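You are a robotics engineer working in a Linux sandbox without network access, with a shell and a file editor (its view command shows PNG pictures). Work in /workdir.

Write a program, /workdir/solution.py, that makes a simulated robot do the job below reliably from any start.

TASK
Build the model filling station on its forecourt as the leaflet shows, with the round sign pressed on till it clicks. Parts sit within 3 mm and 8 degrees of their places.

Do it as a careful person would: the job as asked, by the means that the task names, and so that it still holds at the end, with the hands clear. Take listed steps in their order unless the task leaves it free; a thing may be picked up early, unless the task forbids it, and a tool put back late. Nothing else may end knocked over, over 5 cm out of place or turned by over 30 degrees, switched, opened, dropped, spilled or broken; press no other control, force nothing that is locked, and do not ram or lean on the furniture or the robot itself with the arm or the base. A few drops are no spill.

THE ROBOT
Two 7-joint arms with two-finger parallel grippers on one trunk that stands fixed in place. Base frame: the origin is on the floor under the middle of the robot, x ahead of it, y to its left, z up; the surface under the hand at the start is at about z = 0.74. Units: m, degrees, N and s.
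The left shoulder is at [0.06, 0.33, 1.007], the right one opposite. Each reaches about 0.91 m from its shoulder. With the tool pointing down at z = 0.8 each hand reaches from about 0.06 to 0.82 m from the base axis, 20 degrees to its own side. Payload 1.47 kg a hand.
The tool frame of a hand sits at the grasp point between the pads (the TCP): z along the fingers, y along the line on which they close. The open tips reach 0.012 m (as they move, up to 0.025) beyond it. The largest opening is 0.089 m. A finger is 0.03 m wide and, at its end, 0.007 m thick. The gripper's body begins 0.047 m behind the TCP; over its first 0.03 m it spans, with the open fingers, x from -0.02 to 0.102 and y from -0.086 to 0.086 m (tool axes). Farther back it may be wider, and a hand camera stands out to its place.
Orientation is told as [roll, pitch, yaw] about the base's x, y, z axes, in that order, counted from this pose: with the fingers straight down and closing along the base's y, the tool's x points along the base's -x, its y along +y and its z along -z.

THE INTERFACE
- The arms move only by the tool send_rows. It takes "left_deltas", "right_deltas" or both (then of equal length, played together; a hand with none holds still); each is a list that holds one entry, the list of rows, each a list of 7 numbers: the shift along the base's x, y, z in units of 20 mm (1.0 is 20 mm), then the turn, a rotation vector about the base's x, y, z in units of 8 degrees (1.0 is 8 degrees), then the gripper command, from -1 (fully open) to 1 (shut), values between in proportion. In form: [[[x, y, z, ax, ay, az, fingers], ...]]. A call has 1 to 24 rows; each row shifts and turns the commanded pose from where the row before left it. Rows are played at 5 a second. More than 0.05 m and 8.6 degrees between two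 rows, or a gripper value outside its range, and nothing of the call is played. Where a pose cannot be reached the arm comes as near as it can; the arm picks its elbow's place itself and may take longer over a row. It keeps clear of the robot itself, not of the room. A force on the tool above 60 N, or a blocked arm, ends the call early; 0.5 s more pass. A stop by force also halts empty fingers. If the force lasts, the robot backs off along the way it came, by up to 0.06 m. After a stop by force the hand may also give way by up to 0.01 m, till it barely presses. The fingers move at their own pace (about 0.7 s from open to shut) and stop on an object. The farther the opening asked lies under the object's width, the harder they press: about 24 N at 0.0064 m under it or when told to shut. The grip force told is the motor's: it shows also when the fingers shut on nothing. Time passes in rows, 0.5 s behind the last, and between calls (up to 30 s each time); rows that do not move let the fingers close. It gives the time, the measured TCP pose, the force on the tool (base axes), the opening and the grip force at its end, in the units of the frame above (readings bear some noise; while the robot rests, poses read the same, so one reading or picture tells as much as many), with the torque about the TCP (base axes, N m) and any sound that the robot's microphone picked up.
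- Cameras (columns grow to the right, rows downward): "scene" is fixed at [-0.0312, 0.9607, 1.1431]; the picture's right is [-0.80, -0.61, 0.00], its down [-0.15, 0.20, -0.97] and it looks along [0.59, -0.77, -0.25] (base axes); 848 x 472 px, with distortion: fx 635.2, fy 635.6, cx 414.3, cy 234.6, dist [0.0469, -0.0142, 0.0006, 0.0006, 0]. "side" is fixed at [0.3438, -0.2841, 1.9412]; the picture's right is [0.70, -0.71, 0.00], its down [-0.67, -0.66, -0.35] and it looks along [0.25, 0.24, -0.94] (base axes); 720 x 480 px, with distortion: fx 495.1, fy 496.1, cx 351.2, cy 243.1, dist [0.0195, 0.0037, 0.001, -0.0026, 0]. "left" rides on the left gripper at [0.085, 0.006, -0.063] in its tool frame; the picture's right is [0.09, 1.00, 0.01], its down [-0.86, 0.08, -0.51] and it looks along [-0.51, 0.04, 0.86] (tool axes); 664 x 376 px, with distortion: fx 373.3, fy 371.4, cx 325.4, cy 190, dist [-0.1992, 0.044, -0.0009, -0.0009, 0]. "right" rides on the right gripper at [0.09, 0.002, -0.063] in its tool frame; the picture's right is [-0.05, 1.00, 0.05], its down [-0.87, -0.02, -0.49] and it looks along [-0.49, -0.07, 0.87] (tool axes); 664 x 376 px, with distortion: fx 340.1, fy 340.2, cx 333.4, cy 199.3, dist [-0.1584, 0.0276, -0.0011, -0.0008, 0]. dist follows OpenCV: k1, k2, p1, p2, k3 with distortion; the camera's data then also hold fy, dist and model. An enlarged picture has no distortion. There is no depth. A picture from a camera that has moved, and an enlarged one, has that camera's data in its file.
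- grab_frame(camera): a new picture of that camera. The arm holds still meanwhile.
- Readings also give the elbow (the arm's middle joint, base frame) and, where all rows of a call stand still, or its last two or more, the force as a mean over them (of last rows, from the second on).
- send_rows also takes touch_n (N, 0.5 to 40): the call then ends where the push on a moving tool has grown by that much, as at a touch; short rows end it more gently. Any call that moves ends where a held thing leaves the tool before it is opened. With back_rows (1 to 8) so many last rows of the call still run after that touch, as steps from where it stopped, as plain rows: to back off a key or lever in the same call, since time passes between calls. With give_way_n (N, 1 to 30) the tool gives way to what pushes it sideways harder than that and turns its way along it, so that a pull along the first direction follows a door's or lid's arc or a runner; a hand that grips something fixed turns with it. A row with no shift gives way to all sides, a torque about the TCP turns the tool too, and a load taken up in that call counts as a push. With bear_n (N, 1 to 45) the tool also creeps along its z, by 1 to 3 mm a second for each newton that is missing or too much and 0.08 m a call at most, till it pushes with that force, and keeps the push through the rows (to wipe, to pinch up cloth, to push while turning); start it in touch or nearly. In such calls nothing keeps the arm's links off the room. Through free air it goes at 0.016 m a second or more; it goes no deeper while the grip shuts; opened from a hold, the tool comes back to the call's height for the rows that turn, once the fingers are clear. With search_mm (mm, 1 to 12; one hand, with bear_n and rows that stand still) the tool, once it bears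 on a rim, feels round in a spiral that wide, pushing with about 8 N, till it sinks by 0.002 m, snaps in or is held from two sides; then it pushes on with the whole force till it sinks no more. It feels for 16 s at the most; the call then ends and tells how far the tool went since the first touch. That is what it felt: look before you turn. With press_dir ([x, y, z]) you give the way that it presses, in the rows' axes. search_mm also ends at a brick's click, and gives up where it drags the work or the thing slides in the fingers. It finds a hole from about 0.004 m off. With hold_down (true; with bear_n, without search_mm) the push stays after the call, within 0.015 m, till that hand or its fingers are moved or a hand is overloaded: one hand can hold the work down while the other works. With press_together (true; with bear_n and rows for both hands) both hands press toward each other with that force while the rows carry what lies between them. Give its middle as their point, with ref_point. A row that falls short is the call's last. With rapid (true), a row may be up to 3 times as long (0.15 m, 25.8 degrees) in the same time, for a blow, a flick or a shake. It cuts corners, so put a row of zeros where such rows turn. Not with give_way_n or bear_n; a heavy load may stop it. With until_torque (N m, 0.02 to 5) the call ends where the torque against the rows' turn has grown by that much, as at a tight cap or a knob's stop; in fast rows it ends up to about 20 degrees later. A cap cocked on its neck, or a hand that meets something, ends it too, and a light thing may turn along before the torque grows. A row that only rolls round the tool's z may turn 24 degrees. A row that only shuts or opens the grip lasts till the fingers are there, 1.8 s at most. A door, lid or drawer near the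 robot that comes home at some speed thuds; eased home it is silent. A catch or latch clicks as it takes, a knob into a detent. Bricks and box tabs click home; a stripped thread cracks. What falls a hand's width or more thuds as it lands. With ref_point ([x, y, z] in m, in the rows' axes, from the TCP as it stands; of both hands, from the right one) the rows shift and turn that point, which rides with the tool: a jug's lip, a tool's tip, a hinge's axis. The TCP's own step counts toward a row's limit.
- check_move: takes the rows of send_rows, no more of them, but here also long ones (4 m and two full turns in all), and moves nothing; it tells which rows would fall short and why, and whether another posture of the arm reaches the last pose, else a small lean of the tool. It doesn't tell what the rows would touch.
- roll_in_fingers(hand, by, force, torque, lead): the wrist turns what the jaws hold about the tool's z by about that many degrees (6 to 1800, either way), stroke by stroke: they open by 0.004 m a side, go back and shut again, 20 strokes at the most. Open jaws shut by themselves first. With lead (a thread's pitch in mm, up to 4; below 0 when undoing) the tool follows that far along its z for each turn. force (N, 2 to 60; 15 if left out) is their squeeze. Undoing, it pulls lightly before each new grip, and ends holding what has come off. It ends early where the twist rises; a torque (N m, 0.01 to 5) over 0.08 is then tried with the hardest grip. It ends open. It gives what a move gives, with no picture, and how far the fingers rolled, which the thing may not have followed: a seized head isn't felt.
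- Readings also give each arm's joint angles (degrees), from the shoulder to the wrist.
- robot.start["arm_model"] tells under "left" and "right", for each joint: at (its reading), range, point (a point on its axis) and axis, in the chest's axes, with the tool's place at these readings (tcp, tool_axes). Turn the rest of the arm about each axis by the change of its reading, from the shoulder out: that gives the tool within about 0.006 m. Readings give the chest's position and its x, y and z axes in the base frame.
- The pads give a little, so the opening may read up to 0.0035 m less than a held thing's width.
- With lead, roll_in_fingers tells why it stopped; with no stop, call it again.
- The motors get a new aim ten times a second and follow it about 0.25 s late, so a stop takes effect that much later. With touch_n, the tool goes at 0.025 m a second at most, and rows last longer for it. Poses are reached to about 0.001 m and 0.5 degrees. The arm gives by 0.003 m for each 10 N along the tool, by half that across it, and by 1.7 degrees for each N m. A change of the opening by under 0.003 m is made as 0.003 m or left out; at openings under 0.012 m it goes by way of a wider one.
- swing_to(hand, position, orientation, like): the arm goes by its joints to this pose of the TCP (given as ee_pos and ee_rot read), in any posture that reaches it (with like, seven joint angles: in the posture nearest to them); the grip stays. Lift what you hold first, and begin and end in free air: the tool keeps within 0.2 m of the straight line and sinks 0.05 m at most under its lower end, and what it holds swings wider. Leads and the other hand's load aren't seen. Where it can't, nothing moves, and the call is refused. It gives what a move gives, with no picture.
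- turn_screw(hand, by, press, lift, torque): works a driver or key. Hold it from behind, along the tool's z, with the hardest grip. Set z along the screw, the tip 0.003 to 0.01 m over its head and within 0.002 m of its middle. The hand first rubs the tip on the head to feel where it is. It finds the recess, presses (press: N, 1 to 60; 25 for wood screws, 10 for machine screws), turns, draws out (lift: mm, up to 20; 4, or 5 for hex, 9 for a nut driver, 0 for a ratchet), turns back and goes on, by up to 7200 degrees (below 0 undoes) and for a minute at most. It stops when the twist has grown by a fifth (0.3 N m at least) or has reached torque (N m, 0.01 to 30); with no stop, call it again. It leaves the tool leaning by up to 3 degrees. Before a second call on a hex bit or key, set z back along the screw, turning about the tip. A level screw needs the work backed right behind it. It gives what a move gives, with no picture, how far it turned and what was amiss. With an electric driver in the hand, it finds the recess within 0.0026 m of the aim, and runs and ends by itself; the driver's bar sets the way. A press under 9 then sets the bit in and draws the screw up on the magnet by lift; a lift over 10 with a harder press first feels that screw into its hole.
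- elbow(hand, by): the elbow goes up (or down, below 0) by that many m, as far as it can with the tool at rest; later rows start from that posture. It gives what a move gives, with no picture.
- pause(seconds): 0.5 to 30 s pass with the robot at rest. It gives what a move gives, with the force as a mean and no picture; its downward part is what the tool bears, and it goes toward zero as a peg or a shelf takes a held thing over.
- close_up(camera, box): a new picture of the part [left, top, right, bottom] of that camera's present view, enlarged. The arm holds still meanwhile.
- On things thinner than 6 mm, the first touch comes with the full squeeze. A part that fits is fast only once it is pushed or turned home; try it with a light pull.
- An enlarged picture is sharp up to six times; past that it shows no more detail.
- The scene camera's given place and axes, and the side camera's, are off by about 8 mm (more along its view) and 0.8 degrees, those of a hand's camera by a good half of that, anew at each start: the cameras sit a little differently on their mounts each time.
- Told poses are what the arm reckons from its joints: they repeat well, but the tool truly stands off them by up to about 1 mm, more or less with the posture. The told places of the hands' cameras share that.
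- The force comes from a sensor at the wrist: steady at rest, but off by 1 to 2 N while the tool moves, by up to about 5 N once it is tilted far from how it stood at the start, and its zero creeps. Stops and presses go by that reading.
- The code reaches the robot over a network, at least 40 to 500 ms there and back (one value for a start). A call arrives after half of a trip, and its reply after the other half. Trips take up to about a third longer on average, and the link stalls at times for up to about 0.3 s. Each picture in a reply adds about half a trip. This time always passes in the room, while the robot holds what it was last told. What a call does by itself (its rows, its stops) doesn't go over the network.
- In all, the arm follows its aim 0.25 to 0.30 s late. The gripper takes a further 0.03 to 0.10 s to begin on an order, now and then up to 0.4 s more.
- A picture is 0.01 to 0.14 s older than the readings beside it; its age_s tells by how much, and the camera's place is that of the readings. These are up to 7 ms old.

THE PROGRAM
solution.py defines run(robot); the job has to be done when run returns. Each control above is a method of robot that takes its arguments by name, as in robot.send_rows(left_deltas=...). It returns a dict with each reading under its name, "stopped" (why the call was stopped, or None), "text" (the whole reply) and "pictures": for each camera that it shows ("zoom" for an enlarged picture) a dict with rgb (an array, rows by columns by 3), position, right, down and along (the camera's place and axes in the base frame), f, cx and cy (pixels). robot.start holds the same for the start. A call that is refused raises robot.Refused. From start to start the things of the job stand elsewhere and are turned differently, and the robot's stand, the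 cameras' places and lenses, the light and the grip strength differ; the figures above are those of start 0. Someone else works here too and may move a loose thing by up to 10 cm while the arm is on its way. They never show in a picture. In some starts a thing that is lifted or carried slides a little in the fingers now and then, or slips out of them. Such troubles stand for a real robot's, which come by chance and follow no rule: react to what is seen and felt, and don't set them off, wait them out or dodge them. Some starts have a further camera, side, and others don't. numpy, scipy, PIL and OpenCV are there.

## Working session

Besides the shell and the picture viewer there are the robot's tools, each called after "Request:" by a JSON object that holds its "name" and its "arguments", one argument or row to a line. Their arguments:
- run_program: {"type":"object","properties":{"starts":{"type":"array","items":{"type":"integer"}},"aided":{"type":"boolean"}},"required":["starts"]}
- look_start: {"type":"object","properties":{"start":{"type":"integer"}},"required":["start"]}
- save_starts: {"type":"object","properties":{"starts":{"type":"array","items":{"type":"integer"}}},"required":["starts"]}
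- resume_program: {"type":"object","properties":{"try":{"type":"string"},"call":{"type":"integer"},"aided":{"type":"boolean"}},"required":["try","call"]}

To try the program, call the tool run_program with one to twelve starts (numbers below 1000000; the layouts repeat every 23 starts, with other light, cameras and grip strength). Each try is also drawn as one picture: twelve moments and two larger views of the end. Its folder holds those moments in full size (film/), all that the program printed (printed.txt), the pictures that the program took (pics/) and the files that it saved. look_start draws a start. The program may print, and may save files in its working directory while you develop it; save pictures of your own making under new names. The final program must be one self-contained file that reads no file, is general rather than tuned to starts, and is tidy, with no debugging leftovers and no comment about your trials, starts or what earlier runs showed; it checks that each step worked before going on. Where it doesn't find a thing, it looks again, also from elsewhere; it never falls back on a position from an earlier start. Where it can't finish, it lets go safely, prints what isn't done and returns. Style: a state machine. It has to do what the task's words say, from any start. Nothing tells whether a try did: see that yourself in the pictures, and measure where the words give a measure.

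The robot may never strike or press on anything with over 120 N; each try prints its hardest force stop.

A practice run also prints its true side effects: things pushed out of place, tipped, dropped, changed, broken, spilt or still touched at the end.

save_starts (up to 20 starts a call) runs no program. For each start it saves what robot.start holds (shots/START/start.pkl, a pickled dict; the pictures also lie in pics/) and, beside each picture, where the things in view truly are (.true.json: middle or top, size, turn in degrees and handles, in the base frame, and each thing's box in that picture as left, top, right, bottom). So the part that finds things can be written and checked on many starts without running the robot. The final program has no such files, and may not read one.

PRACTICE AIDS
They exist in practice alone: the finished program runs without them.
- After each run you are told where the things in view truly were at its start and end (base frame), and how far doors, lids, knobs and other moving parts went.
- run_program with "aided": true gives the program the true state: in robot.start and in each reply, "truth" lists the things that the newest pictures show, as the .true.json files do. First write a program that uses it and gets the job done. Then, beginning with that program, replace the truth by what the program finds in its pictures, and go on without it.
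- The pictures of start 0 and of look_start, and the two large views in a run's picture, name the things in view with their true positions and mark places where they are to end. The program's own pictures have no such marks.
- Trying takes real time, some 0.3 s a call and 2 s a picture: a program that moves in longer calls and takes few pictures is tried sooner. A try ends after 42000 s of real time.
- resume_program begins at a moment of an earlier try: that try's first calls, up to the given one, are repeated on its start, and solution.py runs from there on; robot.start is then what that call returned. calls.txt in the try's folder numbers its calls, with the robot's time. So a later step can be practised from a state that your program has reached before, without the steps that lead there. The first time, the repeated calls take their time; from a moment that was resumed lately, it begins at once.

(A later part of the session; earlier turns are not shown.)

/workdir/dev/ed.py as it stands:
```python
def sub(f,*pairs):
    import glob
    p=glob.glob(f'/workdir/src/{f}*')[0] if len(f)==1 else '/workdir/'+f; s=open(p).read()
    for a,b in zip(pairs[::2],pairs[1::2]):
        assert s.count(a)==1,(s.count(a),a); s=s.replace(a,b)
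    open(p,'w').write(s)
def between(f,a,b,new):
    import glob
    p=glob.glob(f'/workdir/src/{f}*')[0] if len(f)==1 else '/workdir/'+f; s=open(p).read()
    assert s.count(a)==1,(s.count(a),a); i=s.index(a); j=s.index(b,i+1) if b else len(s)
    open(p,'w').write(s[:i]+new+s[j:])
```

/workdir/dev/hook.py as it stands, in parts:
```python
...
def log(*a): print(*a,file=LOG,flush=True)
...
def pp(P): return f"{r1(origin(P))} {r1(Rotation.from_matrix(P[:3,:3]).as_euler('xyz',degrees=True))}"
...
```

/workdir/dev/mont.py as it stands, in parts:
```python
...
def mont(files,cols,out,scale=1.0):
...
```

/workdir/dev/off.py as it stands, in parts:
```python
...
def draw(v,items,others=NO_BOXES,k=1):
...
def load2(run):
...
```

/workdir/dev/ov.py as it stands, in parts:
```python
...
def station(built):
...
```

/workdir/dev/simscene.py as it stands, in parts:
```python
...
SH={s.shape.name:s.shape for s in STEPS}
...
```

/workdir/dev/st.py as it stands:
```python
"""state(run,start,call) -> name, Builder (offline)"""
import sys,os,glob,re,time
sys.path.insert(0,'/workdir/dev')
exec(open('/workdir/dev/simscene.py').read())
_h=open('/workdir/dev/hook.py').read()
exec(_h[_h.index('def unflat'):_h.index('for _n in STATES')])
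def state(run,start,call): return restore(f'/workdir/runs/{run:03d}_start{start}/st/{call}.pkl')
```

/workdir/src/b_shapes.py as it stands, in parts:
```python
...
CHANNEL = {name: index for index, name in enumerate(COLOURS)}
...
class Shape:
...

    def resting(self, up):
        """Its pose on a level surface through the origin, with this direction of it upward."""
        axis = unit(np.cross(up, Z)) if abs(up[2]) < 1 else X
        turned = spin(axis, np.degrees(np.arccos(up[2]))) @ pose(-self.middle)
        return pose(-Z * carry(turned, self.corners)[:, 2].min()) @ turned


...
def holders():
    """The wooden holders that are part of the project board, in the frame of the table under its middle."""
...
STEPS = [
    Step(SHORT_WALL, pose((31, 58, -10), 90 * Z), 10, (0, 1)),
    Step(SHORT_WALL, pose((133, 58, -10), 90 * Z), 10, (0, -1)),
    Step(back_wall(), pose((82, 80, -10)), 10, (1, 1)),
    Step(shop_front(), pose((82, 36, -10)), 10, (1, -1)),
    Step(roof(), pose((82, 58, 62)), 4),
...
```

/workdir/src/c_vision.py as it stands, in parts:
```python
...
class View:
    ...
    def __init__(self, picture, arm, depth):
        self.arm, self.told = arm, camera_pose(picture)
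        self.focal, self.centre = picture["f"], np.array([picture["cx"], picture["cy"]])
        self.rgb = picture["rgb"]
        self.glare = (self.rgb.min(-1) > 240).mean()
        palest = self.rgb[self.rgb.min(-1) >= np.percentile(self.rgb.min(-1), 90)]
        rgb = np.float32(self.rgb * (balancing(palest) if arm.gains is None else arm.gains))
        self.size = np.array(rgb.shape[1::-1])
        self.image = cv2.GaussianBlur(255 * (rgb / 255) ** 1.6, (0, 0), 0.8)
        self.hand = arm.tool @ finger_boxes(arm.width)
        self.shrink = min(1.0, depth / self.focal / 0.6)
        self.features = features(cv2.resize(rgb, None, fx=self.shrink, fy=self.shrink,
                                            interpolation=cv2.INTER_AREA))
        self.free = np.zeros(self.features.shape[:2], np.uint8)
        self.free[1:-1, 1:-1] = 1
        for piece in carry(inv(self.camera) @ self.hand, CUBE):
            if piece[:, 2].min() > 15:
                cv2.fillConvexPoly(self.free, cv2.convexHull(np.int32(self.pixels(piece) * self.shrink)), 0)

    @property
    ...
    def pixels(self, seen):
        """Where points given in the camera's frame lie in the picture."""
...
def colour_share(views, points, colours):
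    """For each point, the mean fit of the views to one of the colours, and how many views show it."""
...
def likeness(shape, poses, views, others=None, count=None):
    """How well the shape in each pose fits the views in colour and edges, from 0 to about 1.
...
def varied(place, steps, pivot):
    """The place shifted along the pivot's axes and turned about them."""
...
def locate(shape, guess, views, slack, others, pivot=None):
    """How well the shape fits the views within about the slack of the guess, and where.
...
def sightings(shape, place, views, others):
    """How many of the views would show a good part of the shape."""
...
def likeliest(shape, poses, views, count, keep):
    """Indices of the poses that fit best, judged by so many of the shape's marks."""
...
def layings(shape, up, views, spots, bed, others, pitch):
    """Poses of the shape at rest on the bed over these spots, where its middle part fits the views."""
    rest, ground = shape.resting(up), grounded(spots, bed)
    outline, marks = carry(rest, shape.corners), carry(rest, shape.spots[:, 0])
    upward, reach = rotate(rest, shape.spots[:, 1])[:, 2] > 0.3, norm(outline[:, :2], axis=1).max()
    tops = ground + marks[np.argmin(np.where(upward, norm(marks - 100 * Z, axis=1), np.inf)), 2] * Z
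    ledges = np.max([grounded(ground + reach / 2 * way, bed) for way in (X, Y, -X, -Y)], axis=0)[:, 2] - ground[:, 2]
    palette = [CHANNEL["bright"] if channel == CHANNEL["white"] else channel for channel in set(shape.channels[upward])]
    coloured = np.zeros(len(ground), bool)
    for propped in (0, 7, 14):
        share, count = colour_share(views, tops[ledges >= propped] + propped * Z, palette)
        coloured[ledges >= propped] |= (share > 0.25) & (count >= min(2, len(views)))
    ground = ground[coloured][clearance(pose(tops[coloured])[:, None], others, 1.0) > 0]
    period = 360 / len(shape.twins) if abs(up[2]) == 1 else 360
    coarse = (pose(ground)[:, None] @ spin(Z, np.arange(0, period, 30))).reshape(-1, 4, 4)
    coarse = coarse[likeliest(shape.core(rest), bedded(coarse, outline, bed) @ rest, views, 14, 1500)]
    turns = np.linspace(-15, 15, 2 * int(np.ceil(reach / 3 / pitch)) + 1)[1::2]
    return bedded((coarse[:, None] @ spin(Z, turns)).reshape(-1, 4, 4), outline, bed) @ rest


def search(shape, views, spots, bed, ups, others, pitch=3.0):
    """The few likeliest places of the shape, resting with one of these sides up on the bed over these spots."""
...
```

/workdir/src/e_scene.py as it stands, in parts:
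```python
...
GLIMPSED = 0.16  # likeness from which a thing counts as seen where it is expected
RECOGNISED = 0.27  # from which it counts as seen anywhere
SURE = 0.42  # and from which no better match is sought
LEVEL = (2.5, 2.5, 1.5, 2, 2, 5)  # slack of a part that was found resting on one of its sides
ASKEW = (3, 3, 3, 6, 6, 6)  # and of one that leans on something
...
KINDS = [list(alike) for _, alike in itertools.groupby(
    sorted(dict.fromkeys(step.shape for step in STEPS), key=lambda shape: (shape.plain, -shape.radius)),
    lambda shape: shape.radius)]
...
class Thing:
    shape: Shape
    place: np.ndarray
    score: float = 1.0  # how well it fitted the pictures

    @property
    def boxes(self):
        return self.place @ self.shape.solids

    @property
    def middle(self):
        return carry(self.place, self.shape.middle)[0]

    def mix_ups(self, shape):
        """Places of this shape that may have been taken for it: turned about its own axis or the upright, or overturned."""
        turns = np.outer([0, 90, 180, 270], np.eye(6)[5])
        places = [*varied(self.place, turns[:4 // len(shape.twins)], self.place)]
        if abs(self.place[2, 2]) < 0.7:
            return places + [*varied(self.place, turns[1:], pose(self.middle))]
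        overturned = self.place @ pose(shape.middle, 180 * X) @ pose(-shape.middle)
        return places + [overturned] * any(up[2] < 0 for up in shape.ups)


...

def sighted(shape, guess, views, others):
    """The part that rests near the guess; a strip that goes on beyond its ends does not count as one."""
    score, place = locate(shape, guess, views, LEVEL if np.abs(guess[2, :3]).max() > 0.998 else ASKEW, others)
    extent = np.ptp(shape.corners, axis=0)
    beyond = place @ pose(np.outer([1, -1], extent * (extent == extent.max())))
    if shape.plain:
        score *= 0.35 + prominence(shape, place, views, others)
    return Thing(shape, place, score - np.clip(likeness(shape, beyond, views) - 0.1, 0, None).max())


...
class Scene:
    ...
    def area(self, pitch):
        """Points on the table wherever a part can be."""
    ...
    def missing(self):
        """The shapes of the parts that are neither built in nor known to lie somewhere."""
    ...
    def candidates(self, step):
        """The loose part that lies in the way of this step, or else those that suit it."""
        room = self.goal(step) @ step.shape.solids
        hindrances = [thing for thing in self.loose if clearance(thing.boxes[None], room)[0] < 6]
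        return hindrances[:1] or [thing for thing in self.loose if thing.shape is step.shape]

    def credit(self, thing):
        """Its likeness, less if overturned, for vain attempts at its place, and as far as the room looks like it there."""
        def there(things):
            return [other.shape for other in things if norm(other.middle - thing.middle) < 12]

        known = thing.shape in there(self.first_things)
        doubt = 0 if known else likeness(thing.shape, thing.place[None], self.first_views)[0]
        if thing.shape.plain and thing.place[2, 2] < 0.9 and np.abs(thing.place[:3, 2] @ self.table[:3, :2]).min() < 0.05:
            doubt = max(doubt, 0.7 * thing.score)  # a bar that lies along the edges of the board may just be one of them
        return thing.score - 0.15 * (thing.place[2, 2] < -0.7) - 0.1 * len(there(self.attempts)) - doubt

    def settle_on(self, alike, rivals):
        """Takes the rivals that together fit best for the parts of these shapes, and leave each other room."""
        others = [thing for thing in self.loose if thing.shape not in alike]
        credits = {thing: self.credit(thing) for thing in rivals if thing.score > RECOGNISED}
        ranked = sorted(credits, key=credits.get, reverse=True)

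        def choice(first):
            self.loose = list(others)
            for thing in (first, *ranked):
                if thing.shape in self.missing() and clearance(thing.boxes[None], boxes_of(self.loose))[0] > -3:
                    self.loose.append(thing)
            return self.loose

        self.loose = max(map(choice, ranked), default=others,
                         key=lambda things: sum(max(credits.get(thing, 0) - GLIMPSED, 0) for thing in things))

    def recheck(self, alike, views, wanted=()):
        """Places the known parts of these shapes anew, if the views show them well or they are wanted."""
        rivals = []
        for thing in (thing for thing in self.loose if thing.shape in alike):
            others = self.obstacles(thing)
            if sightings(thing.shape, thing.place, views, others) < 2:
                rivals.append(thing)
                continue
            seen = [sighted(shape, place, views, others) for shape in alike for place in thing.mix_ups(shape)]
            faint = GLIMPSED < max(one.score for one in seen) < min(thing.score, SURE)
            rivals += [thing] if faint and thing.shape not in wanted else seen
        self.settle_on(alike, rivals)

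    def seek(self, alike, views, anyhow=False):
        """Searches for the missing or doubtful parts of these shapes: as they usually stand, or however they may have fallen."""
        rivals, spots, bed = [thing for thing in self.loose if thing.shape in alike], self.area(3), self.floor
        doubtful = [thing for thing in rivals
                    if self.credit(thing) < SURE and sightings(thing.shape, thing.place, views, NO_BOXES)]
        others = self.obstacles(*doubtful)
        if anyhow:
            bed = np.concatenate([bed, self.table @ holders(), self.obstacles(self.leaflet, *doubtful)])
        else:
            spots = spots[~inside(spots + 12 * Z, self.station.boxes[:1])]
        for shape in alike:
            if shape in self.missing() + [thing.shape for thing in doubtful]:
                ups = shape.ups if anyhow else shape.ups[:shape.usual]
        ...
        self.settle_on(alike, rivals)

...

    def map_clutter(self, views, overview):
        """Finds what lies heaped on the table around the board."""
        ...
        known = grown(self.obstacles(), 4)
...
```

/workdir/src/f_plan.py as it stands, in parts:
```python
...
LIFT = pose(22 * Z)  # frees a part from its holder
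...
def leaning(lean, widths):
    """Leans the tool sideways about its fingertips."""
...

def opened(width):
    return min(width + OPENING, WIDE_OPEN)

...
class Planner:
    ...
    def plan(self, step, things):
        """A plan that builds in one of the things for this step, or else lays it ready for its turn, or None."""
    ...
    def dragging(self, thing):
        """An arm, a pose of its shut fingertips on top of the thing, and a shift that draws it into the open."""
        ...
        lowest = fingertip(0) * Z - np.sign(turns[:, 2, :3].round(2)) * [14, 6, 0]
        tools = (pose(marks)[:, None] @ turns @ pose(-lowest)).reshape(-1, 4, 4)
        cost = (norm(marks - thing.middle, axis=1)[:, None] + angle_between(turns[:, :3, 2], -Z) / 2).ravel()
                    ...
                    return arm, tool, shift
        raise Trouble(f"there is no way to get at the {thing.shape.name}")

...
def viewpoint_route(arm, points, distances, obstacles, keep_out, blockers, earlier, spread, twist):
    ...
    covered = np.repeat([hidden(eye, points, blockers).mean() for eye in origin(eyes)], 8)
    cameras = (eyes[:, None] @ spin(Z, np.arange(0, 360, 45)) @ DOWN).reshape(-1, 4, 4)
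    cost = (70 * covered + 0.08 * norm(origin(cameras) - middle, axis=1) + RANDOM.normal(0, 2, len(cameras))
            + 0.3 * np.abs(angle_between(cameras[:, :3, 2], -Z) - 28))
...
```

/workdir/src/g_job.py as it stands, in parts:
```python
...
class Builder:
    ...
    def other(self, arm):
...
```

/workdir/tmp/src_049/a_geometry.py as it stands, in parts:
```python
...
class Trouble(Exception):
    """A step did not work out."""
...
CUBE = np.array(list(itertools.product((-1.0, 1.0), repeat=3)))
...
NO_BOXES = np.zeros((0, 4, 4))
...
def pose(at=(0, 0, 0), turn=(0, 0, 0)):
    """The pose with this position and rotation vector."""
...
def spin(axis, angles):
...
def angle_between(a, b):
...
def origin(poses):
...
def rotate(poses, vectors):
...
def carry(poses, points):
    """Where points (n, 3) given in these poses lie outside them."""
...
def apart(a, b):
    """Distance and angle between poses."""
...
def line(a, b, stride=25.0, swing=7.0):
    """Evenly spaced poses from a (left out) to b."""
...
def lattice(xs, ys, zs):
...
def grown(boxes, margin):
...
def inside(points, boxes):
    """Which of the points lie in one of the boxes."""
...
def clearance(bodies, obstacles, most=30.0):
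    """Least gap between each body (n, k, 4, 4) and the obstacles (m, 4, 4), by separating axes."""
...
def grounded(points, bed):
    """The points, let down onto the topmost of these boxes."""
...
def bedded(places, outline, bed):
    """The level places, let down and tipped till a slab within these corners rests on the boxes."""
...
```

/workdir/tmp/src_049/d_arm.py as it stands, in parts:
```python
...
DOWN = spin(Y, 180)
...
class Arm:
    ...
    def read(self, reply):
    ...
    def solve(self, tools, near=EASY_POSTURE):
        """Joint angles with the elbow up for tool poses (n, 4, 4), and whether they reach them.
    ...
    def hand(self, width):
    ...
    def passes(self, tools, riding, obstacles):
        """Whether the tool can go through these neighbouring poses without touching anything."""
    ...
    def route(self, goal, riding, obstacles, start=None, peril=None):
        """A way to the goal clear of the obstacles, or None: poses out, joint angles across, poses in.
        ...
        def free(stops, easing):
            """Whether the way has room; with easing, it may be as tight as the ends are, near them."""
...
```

```bash
cd /workdir && export OMP_NUM_THREADS=1 && cat > tmp/ed4.py <<'E'
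exec(open('/workdir/dev/ed.py').read())
sub('b','''    def resting(self, up):''','''    @property
    def slants(self):
        """Directions of it that may be upward while it stands on an edge and leans on something."""
        ups = np.concatenate([rotate(spin(axis, [angle for angle in range(0, 360, 15) if angle % 90]), np.roll(axis, 1))
                              for axis in (X, Y, Z)])
        return ups[np.degrees(np.arctan2(ups[:, 1], ups[:, 0])).round() % 360 < 360 / len(self.twins)]

    def resting(self, up):''')
between('e','    def seek','    def map_clutter','''    def seek(self, alike, views, how="standing"):
        """Searches for the missing or doubtful parts of these shapes, standing as usual, fallen or leaning."""
        rivals, spots, bed = [thing for thing in self.loose if thing.shape in alike], self.area(3), self.floor
        doubtful = [thing for thing in self.loose
                    if self.credit(thing) < SURE and sightings(thing.shape, thing.place, views, NO_BOXES)]
        others = self.obstacles(*(thing for thing in doubtful if thing.shape.radius <= alike[0].radius))
        if how == "standing":
            spots = spots[~inside(spots + 12 * Z, self.station.boxes[:1])]
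        else:
            bed = np.concatenate([bed, self.table @ holders(), self.obstacles(self.leaflet, *doubtful)])
        if how == "leaning":
            spots = spots[inside(spots + (30 + alike[0].radius) * Z, grown(others, alike[0].radius))]
        for shape in alike:
            if shape in self.missing() + [thing.shape for thing in doubtful]:
                ups = {"standing": shape.ups[:shape.usual], "fallen": shape.ups, "leaning": shape.slants}[how]
                rivals += [sighted(shape, place, views, others) for place in search(shape, views, spots, bed, ups, others)]
        self.settle_on(alike, rivals)

    def review(self, views, wanted=()):
        """Checks the known parts and seeks the others; the wanted ones also in unusual places and postures."""
        for alike in KINDS:
            self.recheck(alike, views, wanted)
            self.seek(alike, views)
        for how, alike in itertools.product(("fallen", "leaning"), KINDS):
            if set(alike) & set(wanted):
                known = set(self.loose)
                self.seek(alike, views, how)
                if set(self.loose) - known:
                    self.recheck(alike, views, wanted)

''')
sub('e','doubt = max(doubt, 0.7 * thing.score)  #','doubt = max(doubt, 0.3)  #',
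'''def sighted(shape, guess, views, others):
    """The part that rests near the guess; a strip that goes on beyond its ends does not count as one."""
    score, place = locate(shape, guess, views, LEVEL if np.abs(guess[2, :3]).max() > 0.998 else ASKEW, others)
''','''def sighted(shape, guess, views, others):
    """The part that rests near the guess; a strip that goes on beyond its ends does not count as one."""
    score, place = locate(shape, guess, views, LEVEL if np.abs(guess[2, :3]).max() > 0.998 else ASKEW, others)
''',
'''            faint = GLIMPSED <''','''            if max(one.score for one in seen) < min(0.8 * thing.score, SURE):
                tips = np.c_[np.zeros((4, 3)), 9 * np.array([X, Y, -X, -Y])]
                seen += [sighted(thing.shape, place, views, others) for place in varied(thing.place, tips, thing.place)]
            faint = GLIMPSED <''')
between('e','    def settle_on','    def recheck','''    def settle_on(self, alike, rivals):
        """Takes for the parts of these shapes the rivals that explain the most, and drops what then has no room."""
        rivals = rivals + [thing for thing in self.loose if thing.shape not in alike]
        credits = {thing: self.credit(thing) for thing in rivals if thing.score > RECOGNISED}
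        clashes = {thing: {other for other in credits if clearance(thing.boxes[None], other.boxes)[0] < -3} for thing in credits}
        ranked = sorted(credits, key=credits.get, reverse=True)

        def choice(first):
            self.loose = [first]
            for thing in ranked:
                if thing.shape in self.missing() and clashes[thing].isdisjoint(self.loose):
                    self.loose.append(thing)
            return self.loose

        def explained(things):
            return sum(max(credits[thing] - 0.25, 0.01) * thing.shape.radius ** 2 for thing in things)

        self.loose = sorted(max(map(choice, ranked), key=explained, default=[]), key=ranked.index)

''')
between('f','        tools = (pose(marks)[:, None] @ turns','        raise Trouble(f"there is no way to get at','''        tools = pose(marks)[:, None] @ turns @ pose(-lowest)
        obstacles = np.concatenate([obstacles, self.scene.floor])
        gaps = clearance(tools.reshape(-1, 1, 4, 4) @ self.arms[0].hand(0), obstacles, 10.0).reshape(len(marks), -1)
        cost = norm(marks - thing.middle, axis=1)[:, None] + angle_between(turns[:, :3, 2], -Z) / 2 - 2 * gaps
        cost = np.where([(gaps > 2) & arm.solve(LIFT @ tools[0])[1] for arm in self.arms], cost, np.inf)
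        for far, way in cheapest(-merit[2:], 8):
            for index, mark, turn in cheapest(cost, 100):
                arm, tool, shift = self.arms[index], tools[mark, turn], shifts[2 + far, way]
                course = np.concatenate([line(LIFT @ tool, tool, 12), line(tool, pose(shift) @ tool, 12)])
                if arm.passes(course, arm.hand(0), obstacles) and arm.route(LIFT @ tool, arm.hand(0), obstacles, arm.home):
                    return arm, tool, shift
''')
sub('f','''def opened(width):''','''def cheapest(costs, count):
    """The indices of up to so many of the lowest finite costs."""
    return np.argwhere(costs < np.inf)[np.argsort(costs[costs < np.inf])[:count]]


def opened(width):''','for far, way in cheapest','for length, way in cheapest','shifts[2 + far, way]','shifts[2 + length, way]')
E
python3 tmp/ed4.py; cat > dev/rv.py <<'E'
"""rv.py run start call wanted pics(a-b,..) [pics ...] : reviews offline from a saved state; overlay of the last -> tmp/m.png"""
import sys; A=sys.argv[1:]
exec(open('/workdir/dev/st.py').read())
r,s,c=map(int,A[:3]); V,S,tr,calls,start=load2(f'{r:03d}_start{s}'); _,B=state(r,s,c); sc=B.scene
L=open(f'/workdir/runs/{r:03d}_start{s}/log.txt').read(); c0=int(re.search(r'== choose call (\d+)',L)[1])
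sc.first_views=[V[i] for i,x in enumerate(S) if x['tag']=='survey' and x['call']<=c0]
for v in sc.first_views: arm=B.arms[v.arm.side=='right']; v.arm.correction=arm.correction; v.arm.offset=arm.offset
for a in A[4:]:
    lo,hi=map(int,a.split('-')); vs=[V[i] for i in range(lo,hi+1)]; t=time.time(); sc.review(vs,[SH[A[3]]])
    print(a,f'{time.time()-t:.0f}s',[m.name for m in sc.missing()])
    for th in sc.loose:
        if not any(o.shape is th.shape and norm(o.middle-th.middle)<4 for o in sc.first_things): print('  ',th.shape.name,f'{th.score:.2f} {sc.credit(th):.2f}',pp(th.place),err(th.shape,th.place,S[hi]['truth']) if S[hi]['truth'] else '')
mont([draw(v,[(t.shape,t.place) for t in sc.loose]) for v in vs[-3:]],3,'/workdir/tmp/m.png',.75)
c=sc.candidates(sc.due)
if c:
    p=B.planner.plan(sc.due,c); print('plan',p and (p.arm.side,p.width,p.step in STEPS,pp(p.thing.place)))
    if not p: a,tool,sh=B.planner.dragging(c[0]); print('drag',a.side,pp(tool),sh)
E
python3 dev/rv.py 50 1027 111 'short wall' 30-36 37-39
```

```text
30-36 84s ['short wall']
   shop front 0.59 0.59 [779.5 294.4 755.1] [-13.    0.2 -91.5] ok [0.  0.1 1.1] -1 t13
   short wall 0.32 0.31 [ 763.7 -243.8  755.5] [ -4.4  -1.  117.8] BAD[  28.4 -501.8  -44.6] 29 t0
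37-39 30s []
   shop front 0.54 0.54 [779.3 294.5 755. ] [13.2 -0.  88.7] BAD[0.  0.3 1. ] 180 t13
   short wall 0.40 0.38 [675.7 307.4 853.5] [125.4 -18.3 -97.8] BAD[-88.9  48.7  -5.4] -7 t0
   short wall 0.32 0.31 [ 763.7 -243.8  755.5] [ -4.4  -1.  117.8] BAD[  28.4 -501.8  -44.6] 29 t0
plan ('right', np.float64(8.0), True, '[ 763.7 -243.8  755.5] [  4.4   1.  -62.2]')
```

View /workdir/tmp/m.png

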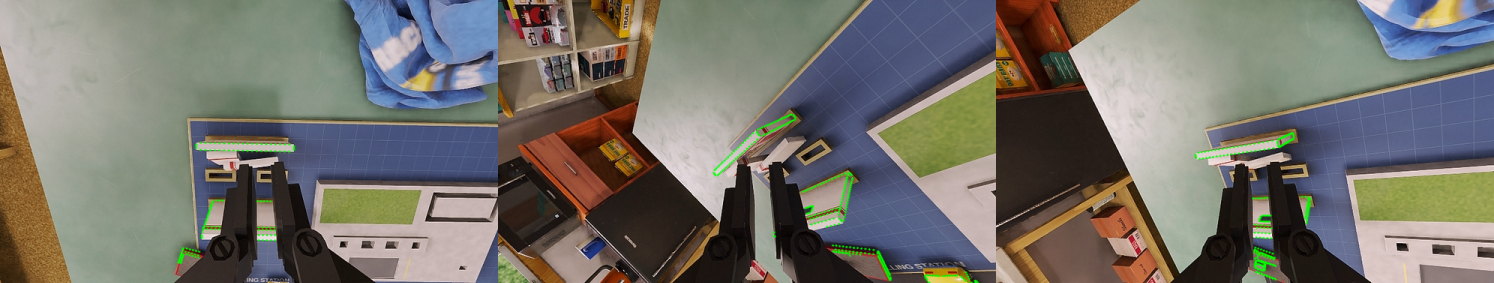

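```bash
cd /workdir && export OMP_NUM_THREADS=1 && cat > tmp/q4.py <<'E'
exec(open('/workdir/dev/st.py').read())
V,S,tr,calls,start=load2('050_start1027'); _,B=state(50,1027,111); sc=B.scene; sh=SH['short wall']
print([(t['centre'],t['yaw'],t['tilt']) for t in S[50]['truth'] if t['name']=='short shop wall'])
front=pose((779.5,294.4,755.1),Rotation.from_euler('xyz',[-13,.2,-91.5],degrees=True).as_rotvec(degrees=True))
for t in sc.loose:
    if t.shape.name=='shop front': t.place=front
oth=sc.obstacles(*[t for t in sc.loose if t.shape is sh])
vs=[V[i] for i in (34,35,36,37,38,39,45,46,47,48,49,50)]; found=[]
for t in [t for t in S[50]['truth'] if t['name']=='short shop wall']:
    c=np.array(t['centre'])*1000
    P=pose(c,Rotation.random(20000,random_state=0).as_rotvec(degrees=True))@pose(-sh.middle)
    top=P[likeliest(sh,P,vs,100,6)]
    s,p=max((locate(sh,g,vs,ASKEW,oth) for g in top),key=lambda x:x[0]); found.append((sh,p))
    print(round(s,2),pp(p),'up',p[2,:3].round(2),[round(likeness(sh,p[None],[V[i] for i in r],oth)[0],2) for r in (range(30,37),range(37,40),range(41,48),range(48,51))])
mont([draw(V[i],found,k=2)[130:620,400:1000] for i in (34,36,38,39,46,48)],3,'/workdir/tmp/m.png',.75)
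E
python3 tmp/q4.py
```

```text
[([0.752, 0.288, 0.773], -173.0, 87), ([0.733, 0.256, 0.838], 179.0, 0)]
0.74 [756.4 250.5 770.6] [-82.9 -61.1  -0.2] up [ 0.88 -0.48  0.06] [np.float64(0.68), np.float64(0.58), np.float64(0.67), np.float64(0.77)]
0.06 [733.6 231.8 827.1] [ 49.2  65.9 145.8] up [-0.91  0.31  0.27] [np.float64(0.05), np.float64(0.08), np.float64(0.04), np.float64(0.07)]
```

View /workdir/tmp/m.png

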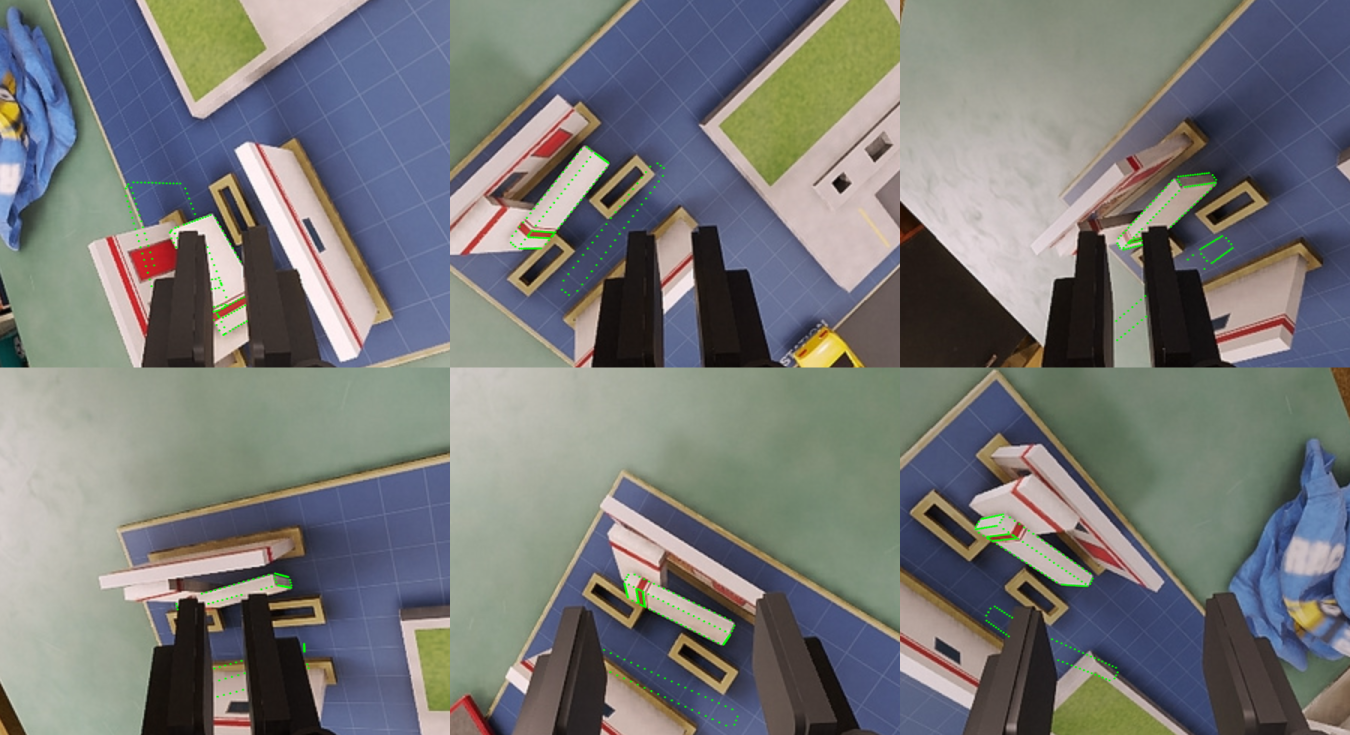

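```bash
cd /workdir && export OMP_NUM_THREADS=1 && cat > tmp/ed4.py <<'E'
exec(open('/workdir/dev/ed.py').read())
sub('c','''        for piece in carry(inv(self.camera) @ self.hand, CUBE):
            if piece[:, 2].min() > 15:
                cv2.fillConvexPoly(self.free, cv2.convexHull(np.int32(self.pixels(piece) * self.shrink)), 0)
''','''        self.free = self.without(self.hand).free

    def without(self, boxes):
        """A copy in which the outlines of these boxes are blanked out."""
        view = copy.copy(self)
        view.free = self.free.copy()
        for piece in carry(inv(self.camera) @ boxes, CUBE):
            if piece[:, 2].min() > 15:
                cv2.fillConvexPoly(view.free, cv2.convexHull(np.int32(self.pixels(piece) * self.shrink)), 0)
        return view
''')
sub('e','''            spots = spots[~inside(spots + 12 * Z, self.station.boxes[:1])]
        else:
''','''            spots, unexplained = spots[~inside(spots + 12 * Z, self.station.boxes[:1])], views
        else:
            unexplained = [view.without(others[2:]) for view in views]
''','search(shape, views, spots, bed, ups, others)]\n        self.settle_on','search(shape, unexplained, spots, bed, ups, others)]\n        self.settle_on',
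'''        return hindrances[:1] or [thing for thing in self.loose if thing.shape is step.shape]
''','''        things = [thing for thing in self.loose if thing.shape is step.shape]
        return hindrances[:1] or [thing for thing in things if self.credit(thing) > SURE] or things
''')
sub('f','''    cameras = (eyes[:, None] @ spin(Z, np.arange(0, 360, 45)) @ DOWN).reshape(-1, 4, 4)
''','''    dip = np.clip(22 - np.degrees(norm(points - middle, axis=1).max() / min(distances)), 0, 8)  # shows them over the fingers
    cameras = (eyes[:, None] @ spin(Z, np.arange(0, 360, 45)) @ DOWN @ spin(X, -dip)).reshape(-1, 4, 4)
''')
E
python3 tmp/ed4.py; python3 dev/rv.py 50 1027 111 'short wall' 30-36 37-39 48-50
```

```text
30-36 61s ['short wall']
   shop front 0.59 0.59 [779.5 294.4 755.1] [-13.    0.2 -91.5] ok [0.  0.1 1.1] -1 t13
   short wall 0.32 0.31 [ 763.7 -243.8  755.5] [ -4.4  -1.  117.8] BAD[  28.4 -501.8  -44.6] 29 t0
37-39 27s []
   shop front 0.54 0.54 [779.3 294.5 755. ] [13.2 -0.  88.7] BAD[0.  0.3 1. ] 180 t13
   short wall 0.32 0.31 [ 763.7 -243.8  755.5] [ -4.4  -1.  117.8] BAD[  28.4 -501.8  -44.6] 29 t0
   short wall 0.36 0.31 [633.2 115.6 786.5] [ 92.8 -46.   -6.3] BAD[-102.6 -178.3  -52.8] 85 t0
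48-50 29s []
   shop front 0.53 0.53 [779.6 294.5 754.3] [-12.4   0.  -91.5] ok [0.7 0.3 0.4] -0 t13
   short wall 0.32 0.31 [ 763.7 -243.8  755.5] [ -4.4  -1.  117.8] BAD[  28.4 -501.8  -44.6] 29 t0
   short wall 0.29 0.18 [814.6 273.2 749.7] [  4.  -28.5 -92.8] BAD[60.9  3.4 10. ] -10 t87
plan ('right', np.float64(8.0), True, '[ 763.7 -243.8  755.5] [  4.4   1.  -62.2]')
```

View /workdir/tmp/m.png

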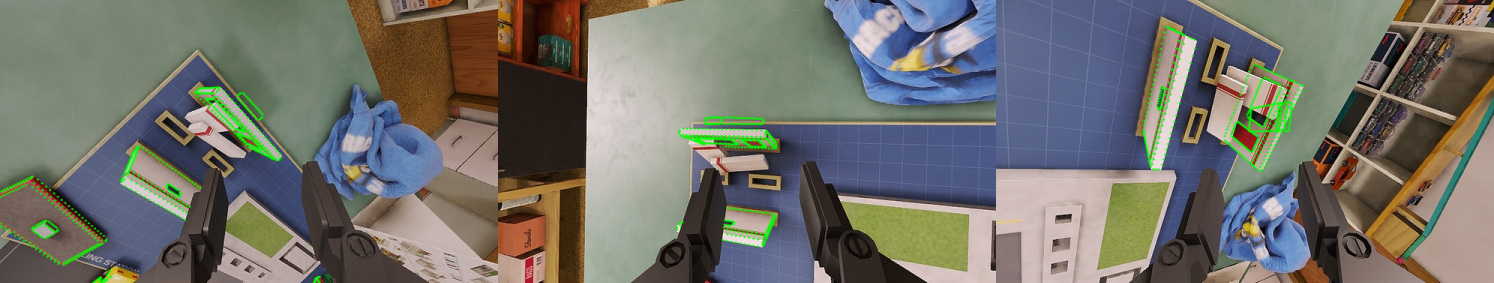

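```bash
cd /workdir && export OMP_NUM_THREADS=1 && cat > tmp/q4.py <<'E'
exec(open('/workdir/dev/st.py').read())
V,S,tr,calls,start=load2('050_start1027'); _,B=state(50,1027,111); sc=B.scene; sh=SH['short wall']
E=lambda a,e:pose(a,Rotation.from_euler('xyz',e,degrees=True).as_rotvec(degrees=True))
for t in sc.loose:
    if t.shape.name=='shop front': t.place=E((779.5,294.4,755.1),[-13,.2,-91.5])
sc.loose=[t for t in sc.loose if t.shape is not sh]
T=E((756.4,250.5,770.6),(-82.9,-61.1,-.2))
def near(P):
    d=norm(carry(P,sh.middle)[:,0]-carry(T,sh.middle),axis=1); return d+np.array([apart(P,T@w)[1] for w in sh.twins]).min(0)/3
_l=likeliest
def likeliest(shape,poses,views,count,keep):
    r=_l(shape,poses,views,count,keep)
    if len(poses):
        d=near(poses)
        if d.min()<8: k=np.nonzero(d[r]<8)[0]; print(count,len(poses),'best avail',d.min().round(1),'ranks',k[:4],d[r][k[:4]].round(1),likeness(shape,poses[[r[0],d.argmin()]],views,count=count).round(2))
    return r
for rg in (range(48,51),range(30,37)):
    old=list(sc.loose); sc.seek([sh],[V[i] for i in rg],'leaning'); print([(round(t.score,2),pp(t.place)) for t in sc.loose if t.shape is sh]); sc.loose=old
E
python3 tmp/q4.py
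```

```text
[(np.float64(0.3), '[812.5 213.6 756.4] [  4.8 -37.9 -96.3]'), (np.float64(0.28), '[816.7 274.2 754.7] [  2.6 -23.  -85.1]')]
[]
```

```bash
cd /workdir && export OMP_NUM_THREADS=1 && cat > tmp/ed4.py <<'E'
exec(open('/workdir/dev/ed.py').read())
sub('c','''    outline, marks = carry(rest, shape.corners), carry(rest, shape.spots[:, 0])
''','''    outline, plumb = carry(rest, shape.corners), lattice([0], [0], np.arange(0.8, 160))
''','''    tops = ground + marks[np.argmin(np.where(upward, norm(marks - 100 * Z, axis=1), np.inf)), 2] * Z
''','''    tops = ground + plumb[inside(plumb, rest @ shape.solids)][-1]
''')
E
python3 tmp/ed4.py; python3 tmp/q4.py; cat > tmp/q5.py <<'E'
exec(open('/workdir/dev/st.py').read())
for sh in SH.values():
    o=[]
    for up in sh.ups:
        rest=sh.resting(up); marks=carry(rest,sh.spots[:,0]); upward=rotate(rest,sh.spots[:,1])[:,2]>.3; plumb=lattice([0],[0],np.arange(.8,160))
        o.append((round(marks[np.argmin(np.where(upward,norm(marks-100*Z,axis=1),np.inf)),2]),round(plumb[inside(plumb,rest@sh.solids)][-1,2])))
    print(sh.name,o,len(sh.slants))
E
python3 tmp/q5.py
```

```text
[(np.float64(0.3), '[812.5 213.6 756.4] [  4.8 -37.9 -96.3]'), (np.float64(0.28), '[816.7 274.2 754.7] [  2.6 -23.  -85.1]')]
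[(np.float64(0.36), '[761.3 319.1 831.7] [ 167.4   -3.9 -138.2]')]
short wall [(76, 76), (8, 8), (35, 35), (76, 76)] 30
long wall [(76, 76), (8, 8), (110, 110), (76, 76)] 30
shop front [(76, 76), (8, 8), (110, 110), (76, 76), (8, 8), (110, 110)] 60
roof [(18, 18), (14, 18), (56, 56), (117, 117)] 30
red pump [(58, 59), (14, 14), (20, 20)] 30
green pump [(58, 59), (14, 14), (20, 20)] 30
column [(100, 100), (12, 12)] 15
canopy [(12, 12), (12, 12), (54, 54), (156, 156)] 30
pole [(100, 99), (8, 8), (12, 12)] 30
sign [(12, 12), (53, 52)] 30
taxi [(36, 32), (42, 41), (42, 41)] 60
```

```bash
cd /workdir && export OMP_NUM_THREADS=1 && sed -i '/^for rg in/,$d' tmp/q4.py && cat >> tmp/q4.py <<'E'
vs=[V[i] for i in range(48,51)]; others=sc.obstacles(); un=[v.without(others[2:]) for v in vs]
bed=np.concatenate([sc.floor,sc.table@holders(),sc.obstacles(sc.leaflet)]); m=carry(T,sh.middle)
up=sh.slants[np.argmax(sh.slants@[-.88,.48,0])]; print(up,m,grounded(m,bed),origin(sc.table))
rest=sh.resting(up); P=pose(grounded(m,bed))@spin(Z,np.arange(0,360,30)); print(near(P@rest).round(),near(bedded(P,carry(rest,sh.corners),bed)@rest).round())
print(colour_share(un,m+8*Z,[1,CHANNEL['red']]),colour_share(vs,m+8*Z,[1,CHANNEL['red']]))
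print(carry(T,sh.corners).round(),grounded(carry(T,sh.corners),bed)[:,2].round())
E
python3 tmp/q4.py
```

```text
[-0.8660254  0.5        0.       ] [[752.41972176 288.22273722 772.86990782]] [[752.41972176 288.22273722 753.49251761]] [649.396189    35.4203164  745.49251761]
[44. 34. 24. 14.  4. 10. 20. 30. 40. 50. 60. 54.] [ 99.  93.  84.  73.  71.  73.  78.  90.  99. 106. 118. 111.]
(array([1.], dtype=float32), array([3], dtype=uint8)) (array([1.], dtype=float32), array([3], dtype=uint8))
[[744. 250. 757.]
 [736. 325. 762.]
 [751. 251. 753.]
 [743. 326. 758.]
 [761. 250. 788.]
 [753. 325. 792.]
 [768. 251. 784.]
 [760. 326. 789.]] [753. 759. 753. 753. 753. 753. 759. 753.]
```

```bash
cd /workdir && export OMP_NUM_THREADS=1 && cat > tmp/ed4.py <<'E'
exec(open('/workdir/dev/ed.py').read())
sub('e','''            bed = np.concatenate([bed, self.table @ holders(), self.obstacles(self.leaflet, *doubtful)])
''','''            under = self.obstacles(self.leaflet, *doubtful) if how == "fallen" else self.station.boxes[:2]
            bed = np.concatenate([bed, self.table @ holders(), under])
''')
E
python3 tmp/ed4.py; python3 dev/rv.py 50 1027 111 'short wall' 30-36 37-39 48-50
```

```text
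30-36 57s []
   short wall 0.66 0.62 [756.5 250.2 771.1] [  84.2   60.3 -179. ] BAD[ 0.5 -0.1  1. ] 84 t87
   shop front 0.59 0.59 [779.5 294.4 755.1] [-13.    0.2 -91.5] ok [0.  0.1 1.1] -1 t13
   short wall 0.32 0.31 [ 763.7 -243.8  755.5] [ -4.4  -1.  117.8] BAD[  28.4 -501.8  -44.6] 29 t0
37-39 3s []
   shop front 0.54 0.54 [779.3 294.5 755. ] [13.2 -0.  88.7] BAD[0.  0.3 1. ] 180 t13
   short wall 0.58 0.53 [756.2 251.1 771.6] [  85.1   60.7 -178.6] BAD[0.4 0.8 1.2] 84 t87
   short wall 0.32 0.31 [ 763.7 -243.8  755.5] [ -4.4  -1.  117.8] BAD[  28.4 -501.8  -44.6] 29 t0
48-50 4s []
   short wall 0.76 0.71 [756.4 250.5 770.2] [ 82.8  61.1 179.8] BAD[ 0.3  0.2 -0.6] 83 t87
   shop front 0.54 0.54 [779.6 294.5 754.3] [-12.4   0.  -91.5] ok [0.7 0.3 0.4] -0 t13
   short wall 0.32 0.31 [ 763.7 -243.8  755.5] [ -4.4  -1.  117.8] BAD[  28.4 -501.8  -44.6] 29 t0
plan ('left', np.float64(8.0), False, '[756.4 250.5 770.2] [ 82.8  61.1 179.8]')
```

View /workdir/tmp/m.png

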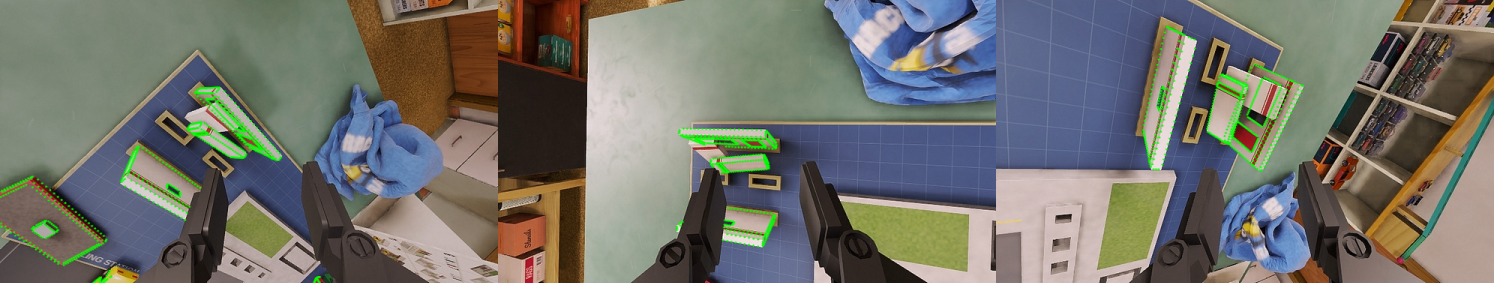

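```bash
cd /workdir && export OMP_NUM_THREADS=1 && cat > tmp/ed4.py <<'E'
exec(open('/workdir/dev/ed.py').read())
sub('e','''        doubtful = [thing for thing in self.loose
                    if self.credit(thing) < SURE and sightings(thing.shape, thing.place, views, NO_BOXES)]
''','''        doubtful = [thing for thing in self.loose if self.credit(thing) < SURE
                    and (sightings(thing.shape, thing.place, views, NO_BOXES) or how != "standing" and thing in rivals)]
''')
E
python3 tmp/ed4.py; python3 dev/rv.py 50 1027 111 'short wall' 30-36 37-39 41-47 48-50; cp tmp/m.png tmp/m1.png; python3 dev/rv.py 50 1030 884 pole 199-208; python3 dev/rv.py 50 1031 1086 canopy 249-251
```

```text
30-36 57s []
   short wall 0.66 0.62 [756.5 250.2 771.1] [  84.2   60.3 -179. ] BAD[ 0.5 -0.1  1. ] 84 t87
   shop front 0.59 0.59 [779.5 294.4 755.1] [-13.    0.2 -91.5] ok [0.  0.1 1.1] -1 t13
   short wall 0.32 0.31 [ 763.7 -243.8  755.5] [ -4.4  -1.  117.8] BAD[  28.4 -501.8  -44.6] 29 t0
37-39 26s []
   shop front 0.54 0.54 [779.3 294.5 755. ] [13.2 -0.  88.7] BAD[0.  0.3 1. ] 180 t13
   short wall 0.58 0.52 [756.2 251.1 771.6] [  85.    60.7 -178.6] BAD[0.4 0.9 1.2] 84 t87
   short wall 0.34 0.31 [641.4 119.5 796.5] [ 87.  -50.1   3.2] BAD[ -91.  -174.5  -40.2] -86 t0
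41-47 67s ['short wall']
   short wall 0.68 0.63 [756.3 250.5 771.2] [ 83.2  61.  179.9] BAD[0.4 0.2 0.4] 83 t87
   shop front 0.61 0.61 [779.4 294.8 754.8] [-12.6   0.  -91.5] ok [0.7 0.6 0.9] -0 t13
48-50 23s []
   short wall 0.76 0.71 [756.4 250.5 770.2] [ 82.8  61.1 179.8] BAD[ 0.3  0.2 -0.6] 83 t87
   shop front 0.54 0.54 [779.5 294.5 754.3] [-12.4   0.  -91.5] ok [0.7 0.3 0.4] -0 t13
   short wall 0.29 0.16 [775.2 320.  756.1] [-1.6  2.6 88.2] BAD[22.2 33.8 21.1] -9 t87
plan None
drag left [756.4 277.7 814.1] [-169.6   -6.  -120.5] [ -0. -60.   0.]
199-208 33s []
   pole 0.91 0.61 [800.9 210.1 759.1] [ 90.   -0.2 169.7] BAD[0.8 5.1 0.1] -0 t90
plan None
drag left [802.2 259.3 787.6] [155.   0.  60.] [-60.   0.   0.]
249-251 2s []
   canopy 0.79 0.67 [803.   71.5 756.9] [ -0.3   0.1 109.4] ok [-1.   0.5 -0.1] 0 t0
   pole 0.47 0.47 [602.7 313.6 751.7] [-0.1  0.7 84.2] BAD[-1.3  2.2 10.4] 1 t0
plan None
drag left [808.2  79.  796.1] [158.  -12.2  32.4] [-20.          34.64101615   0.        ]
```

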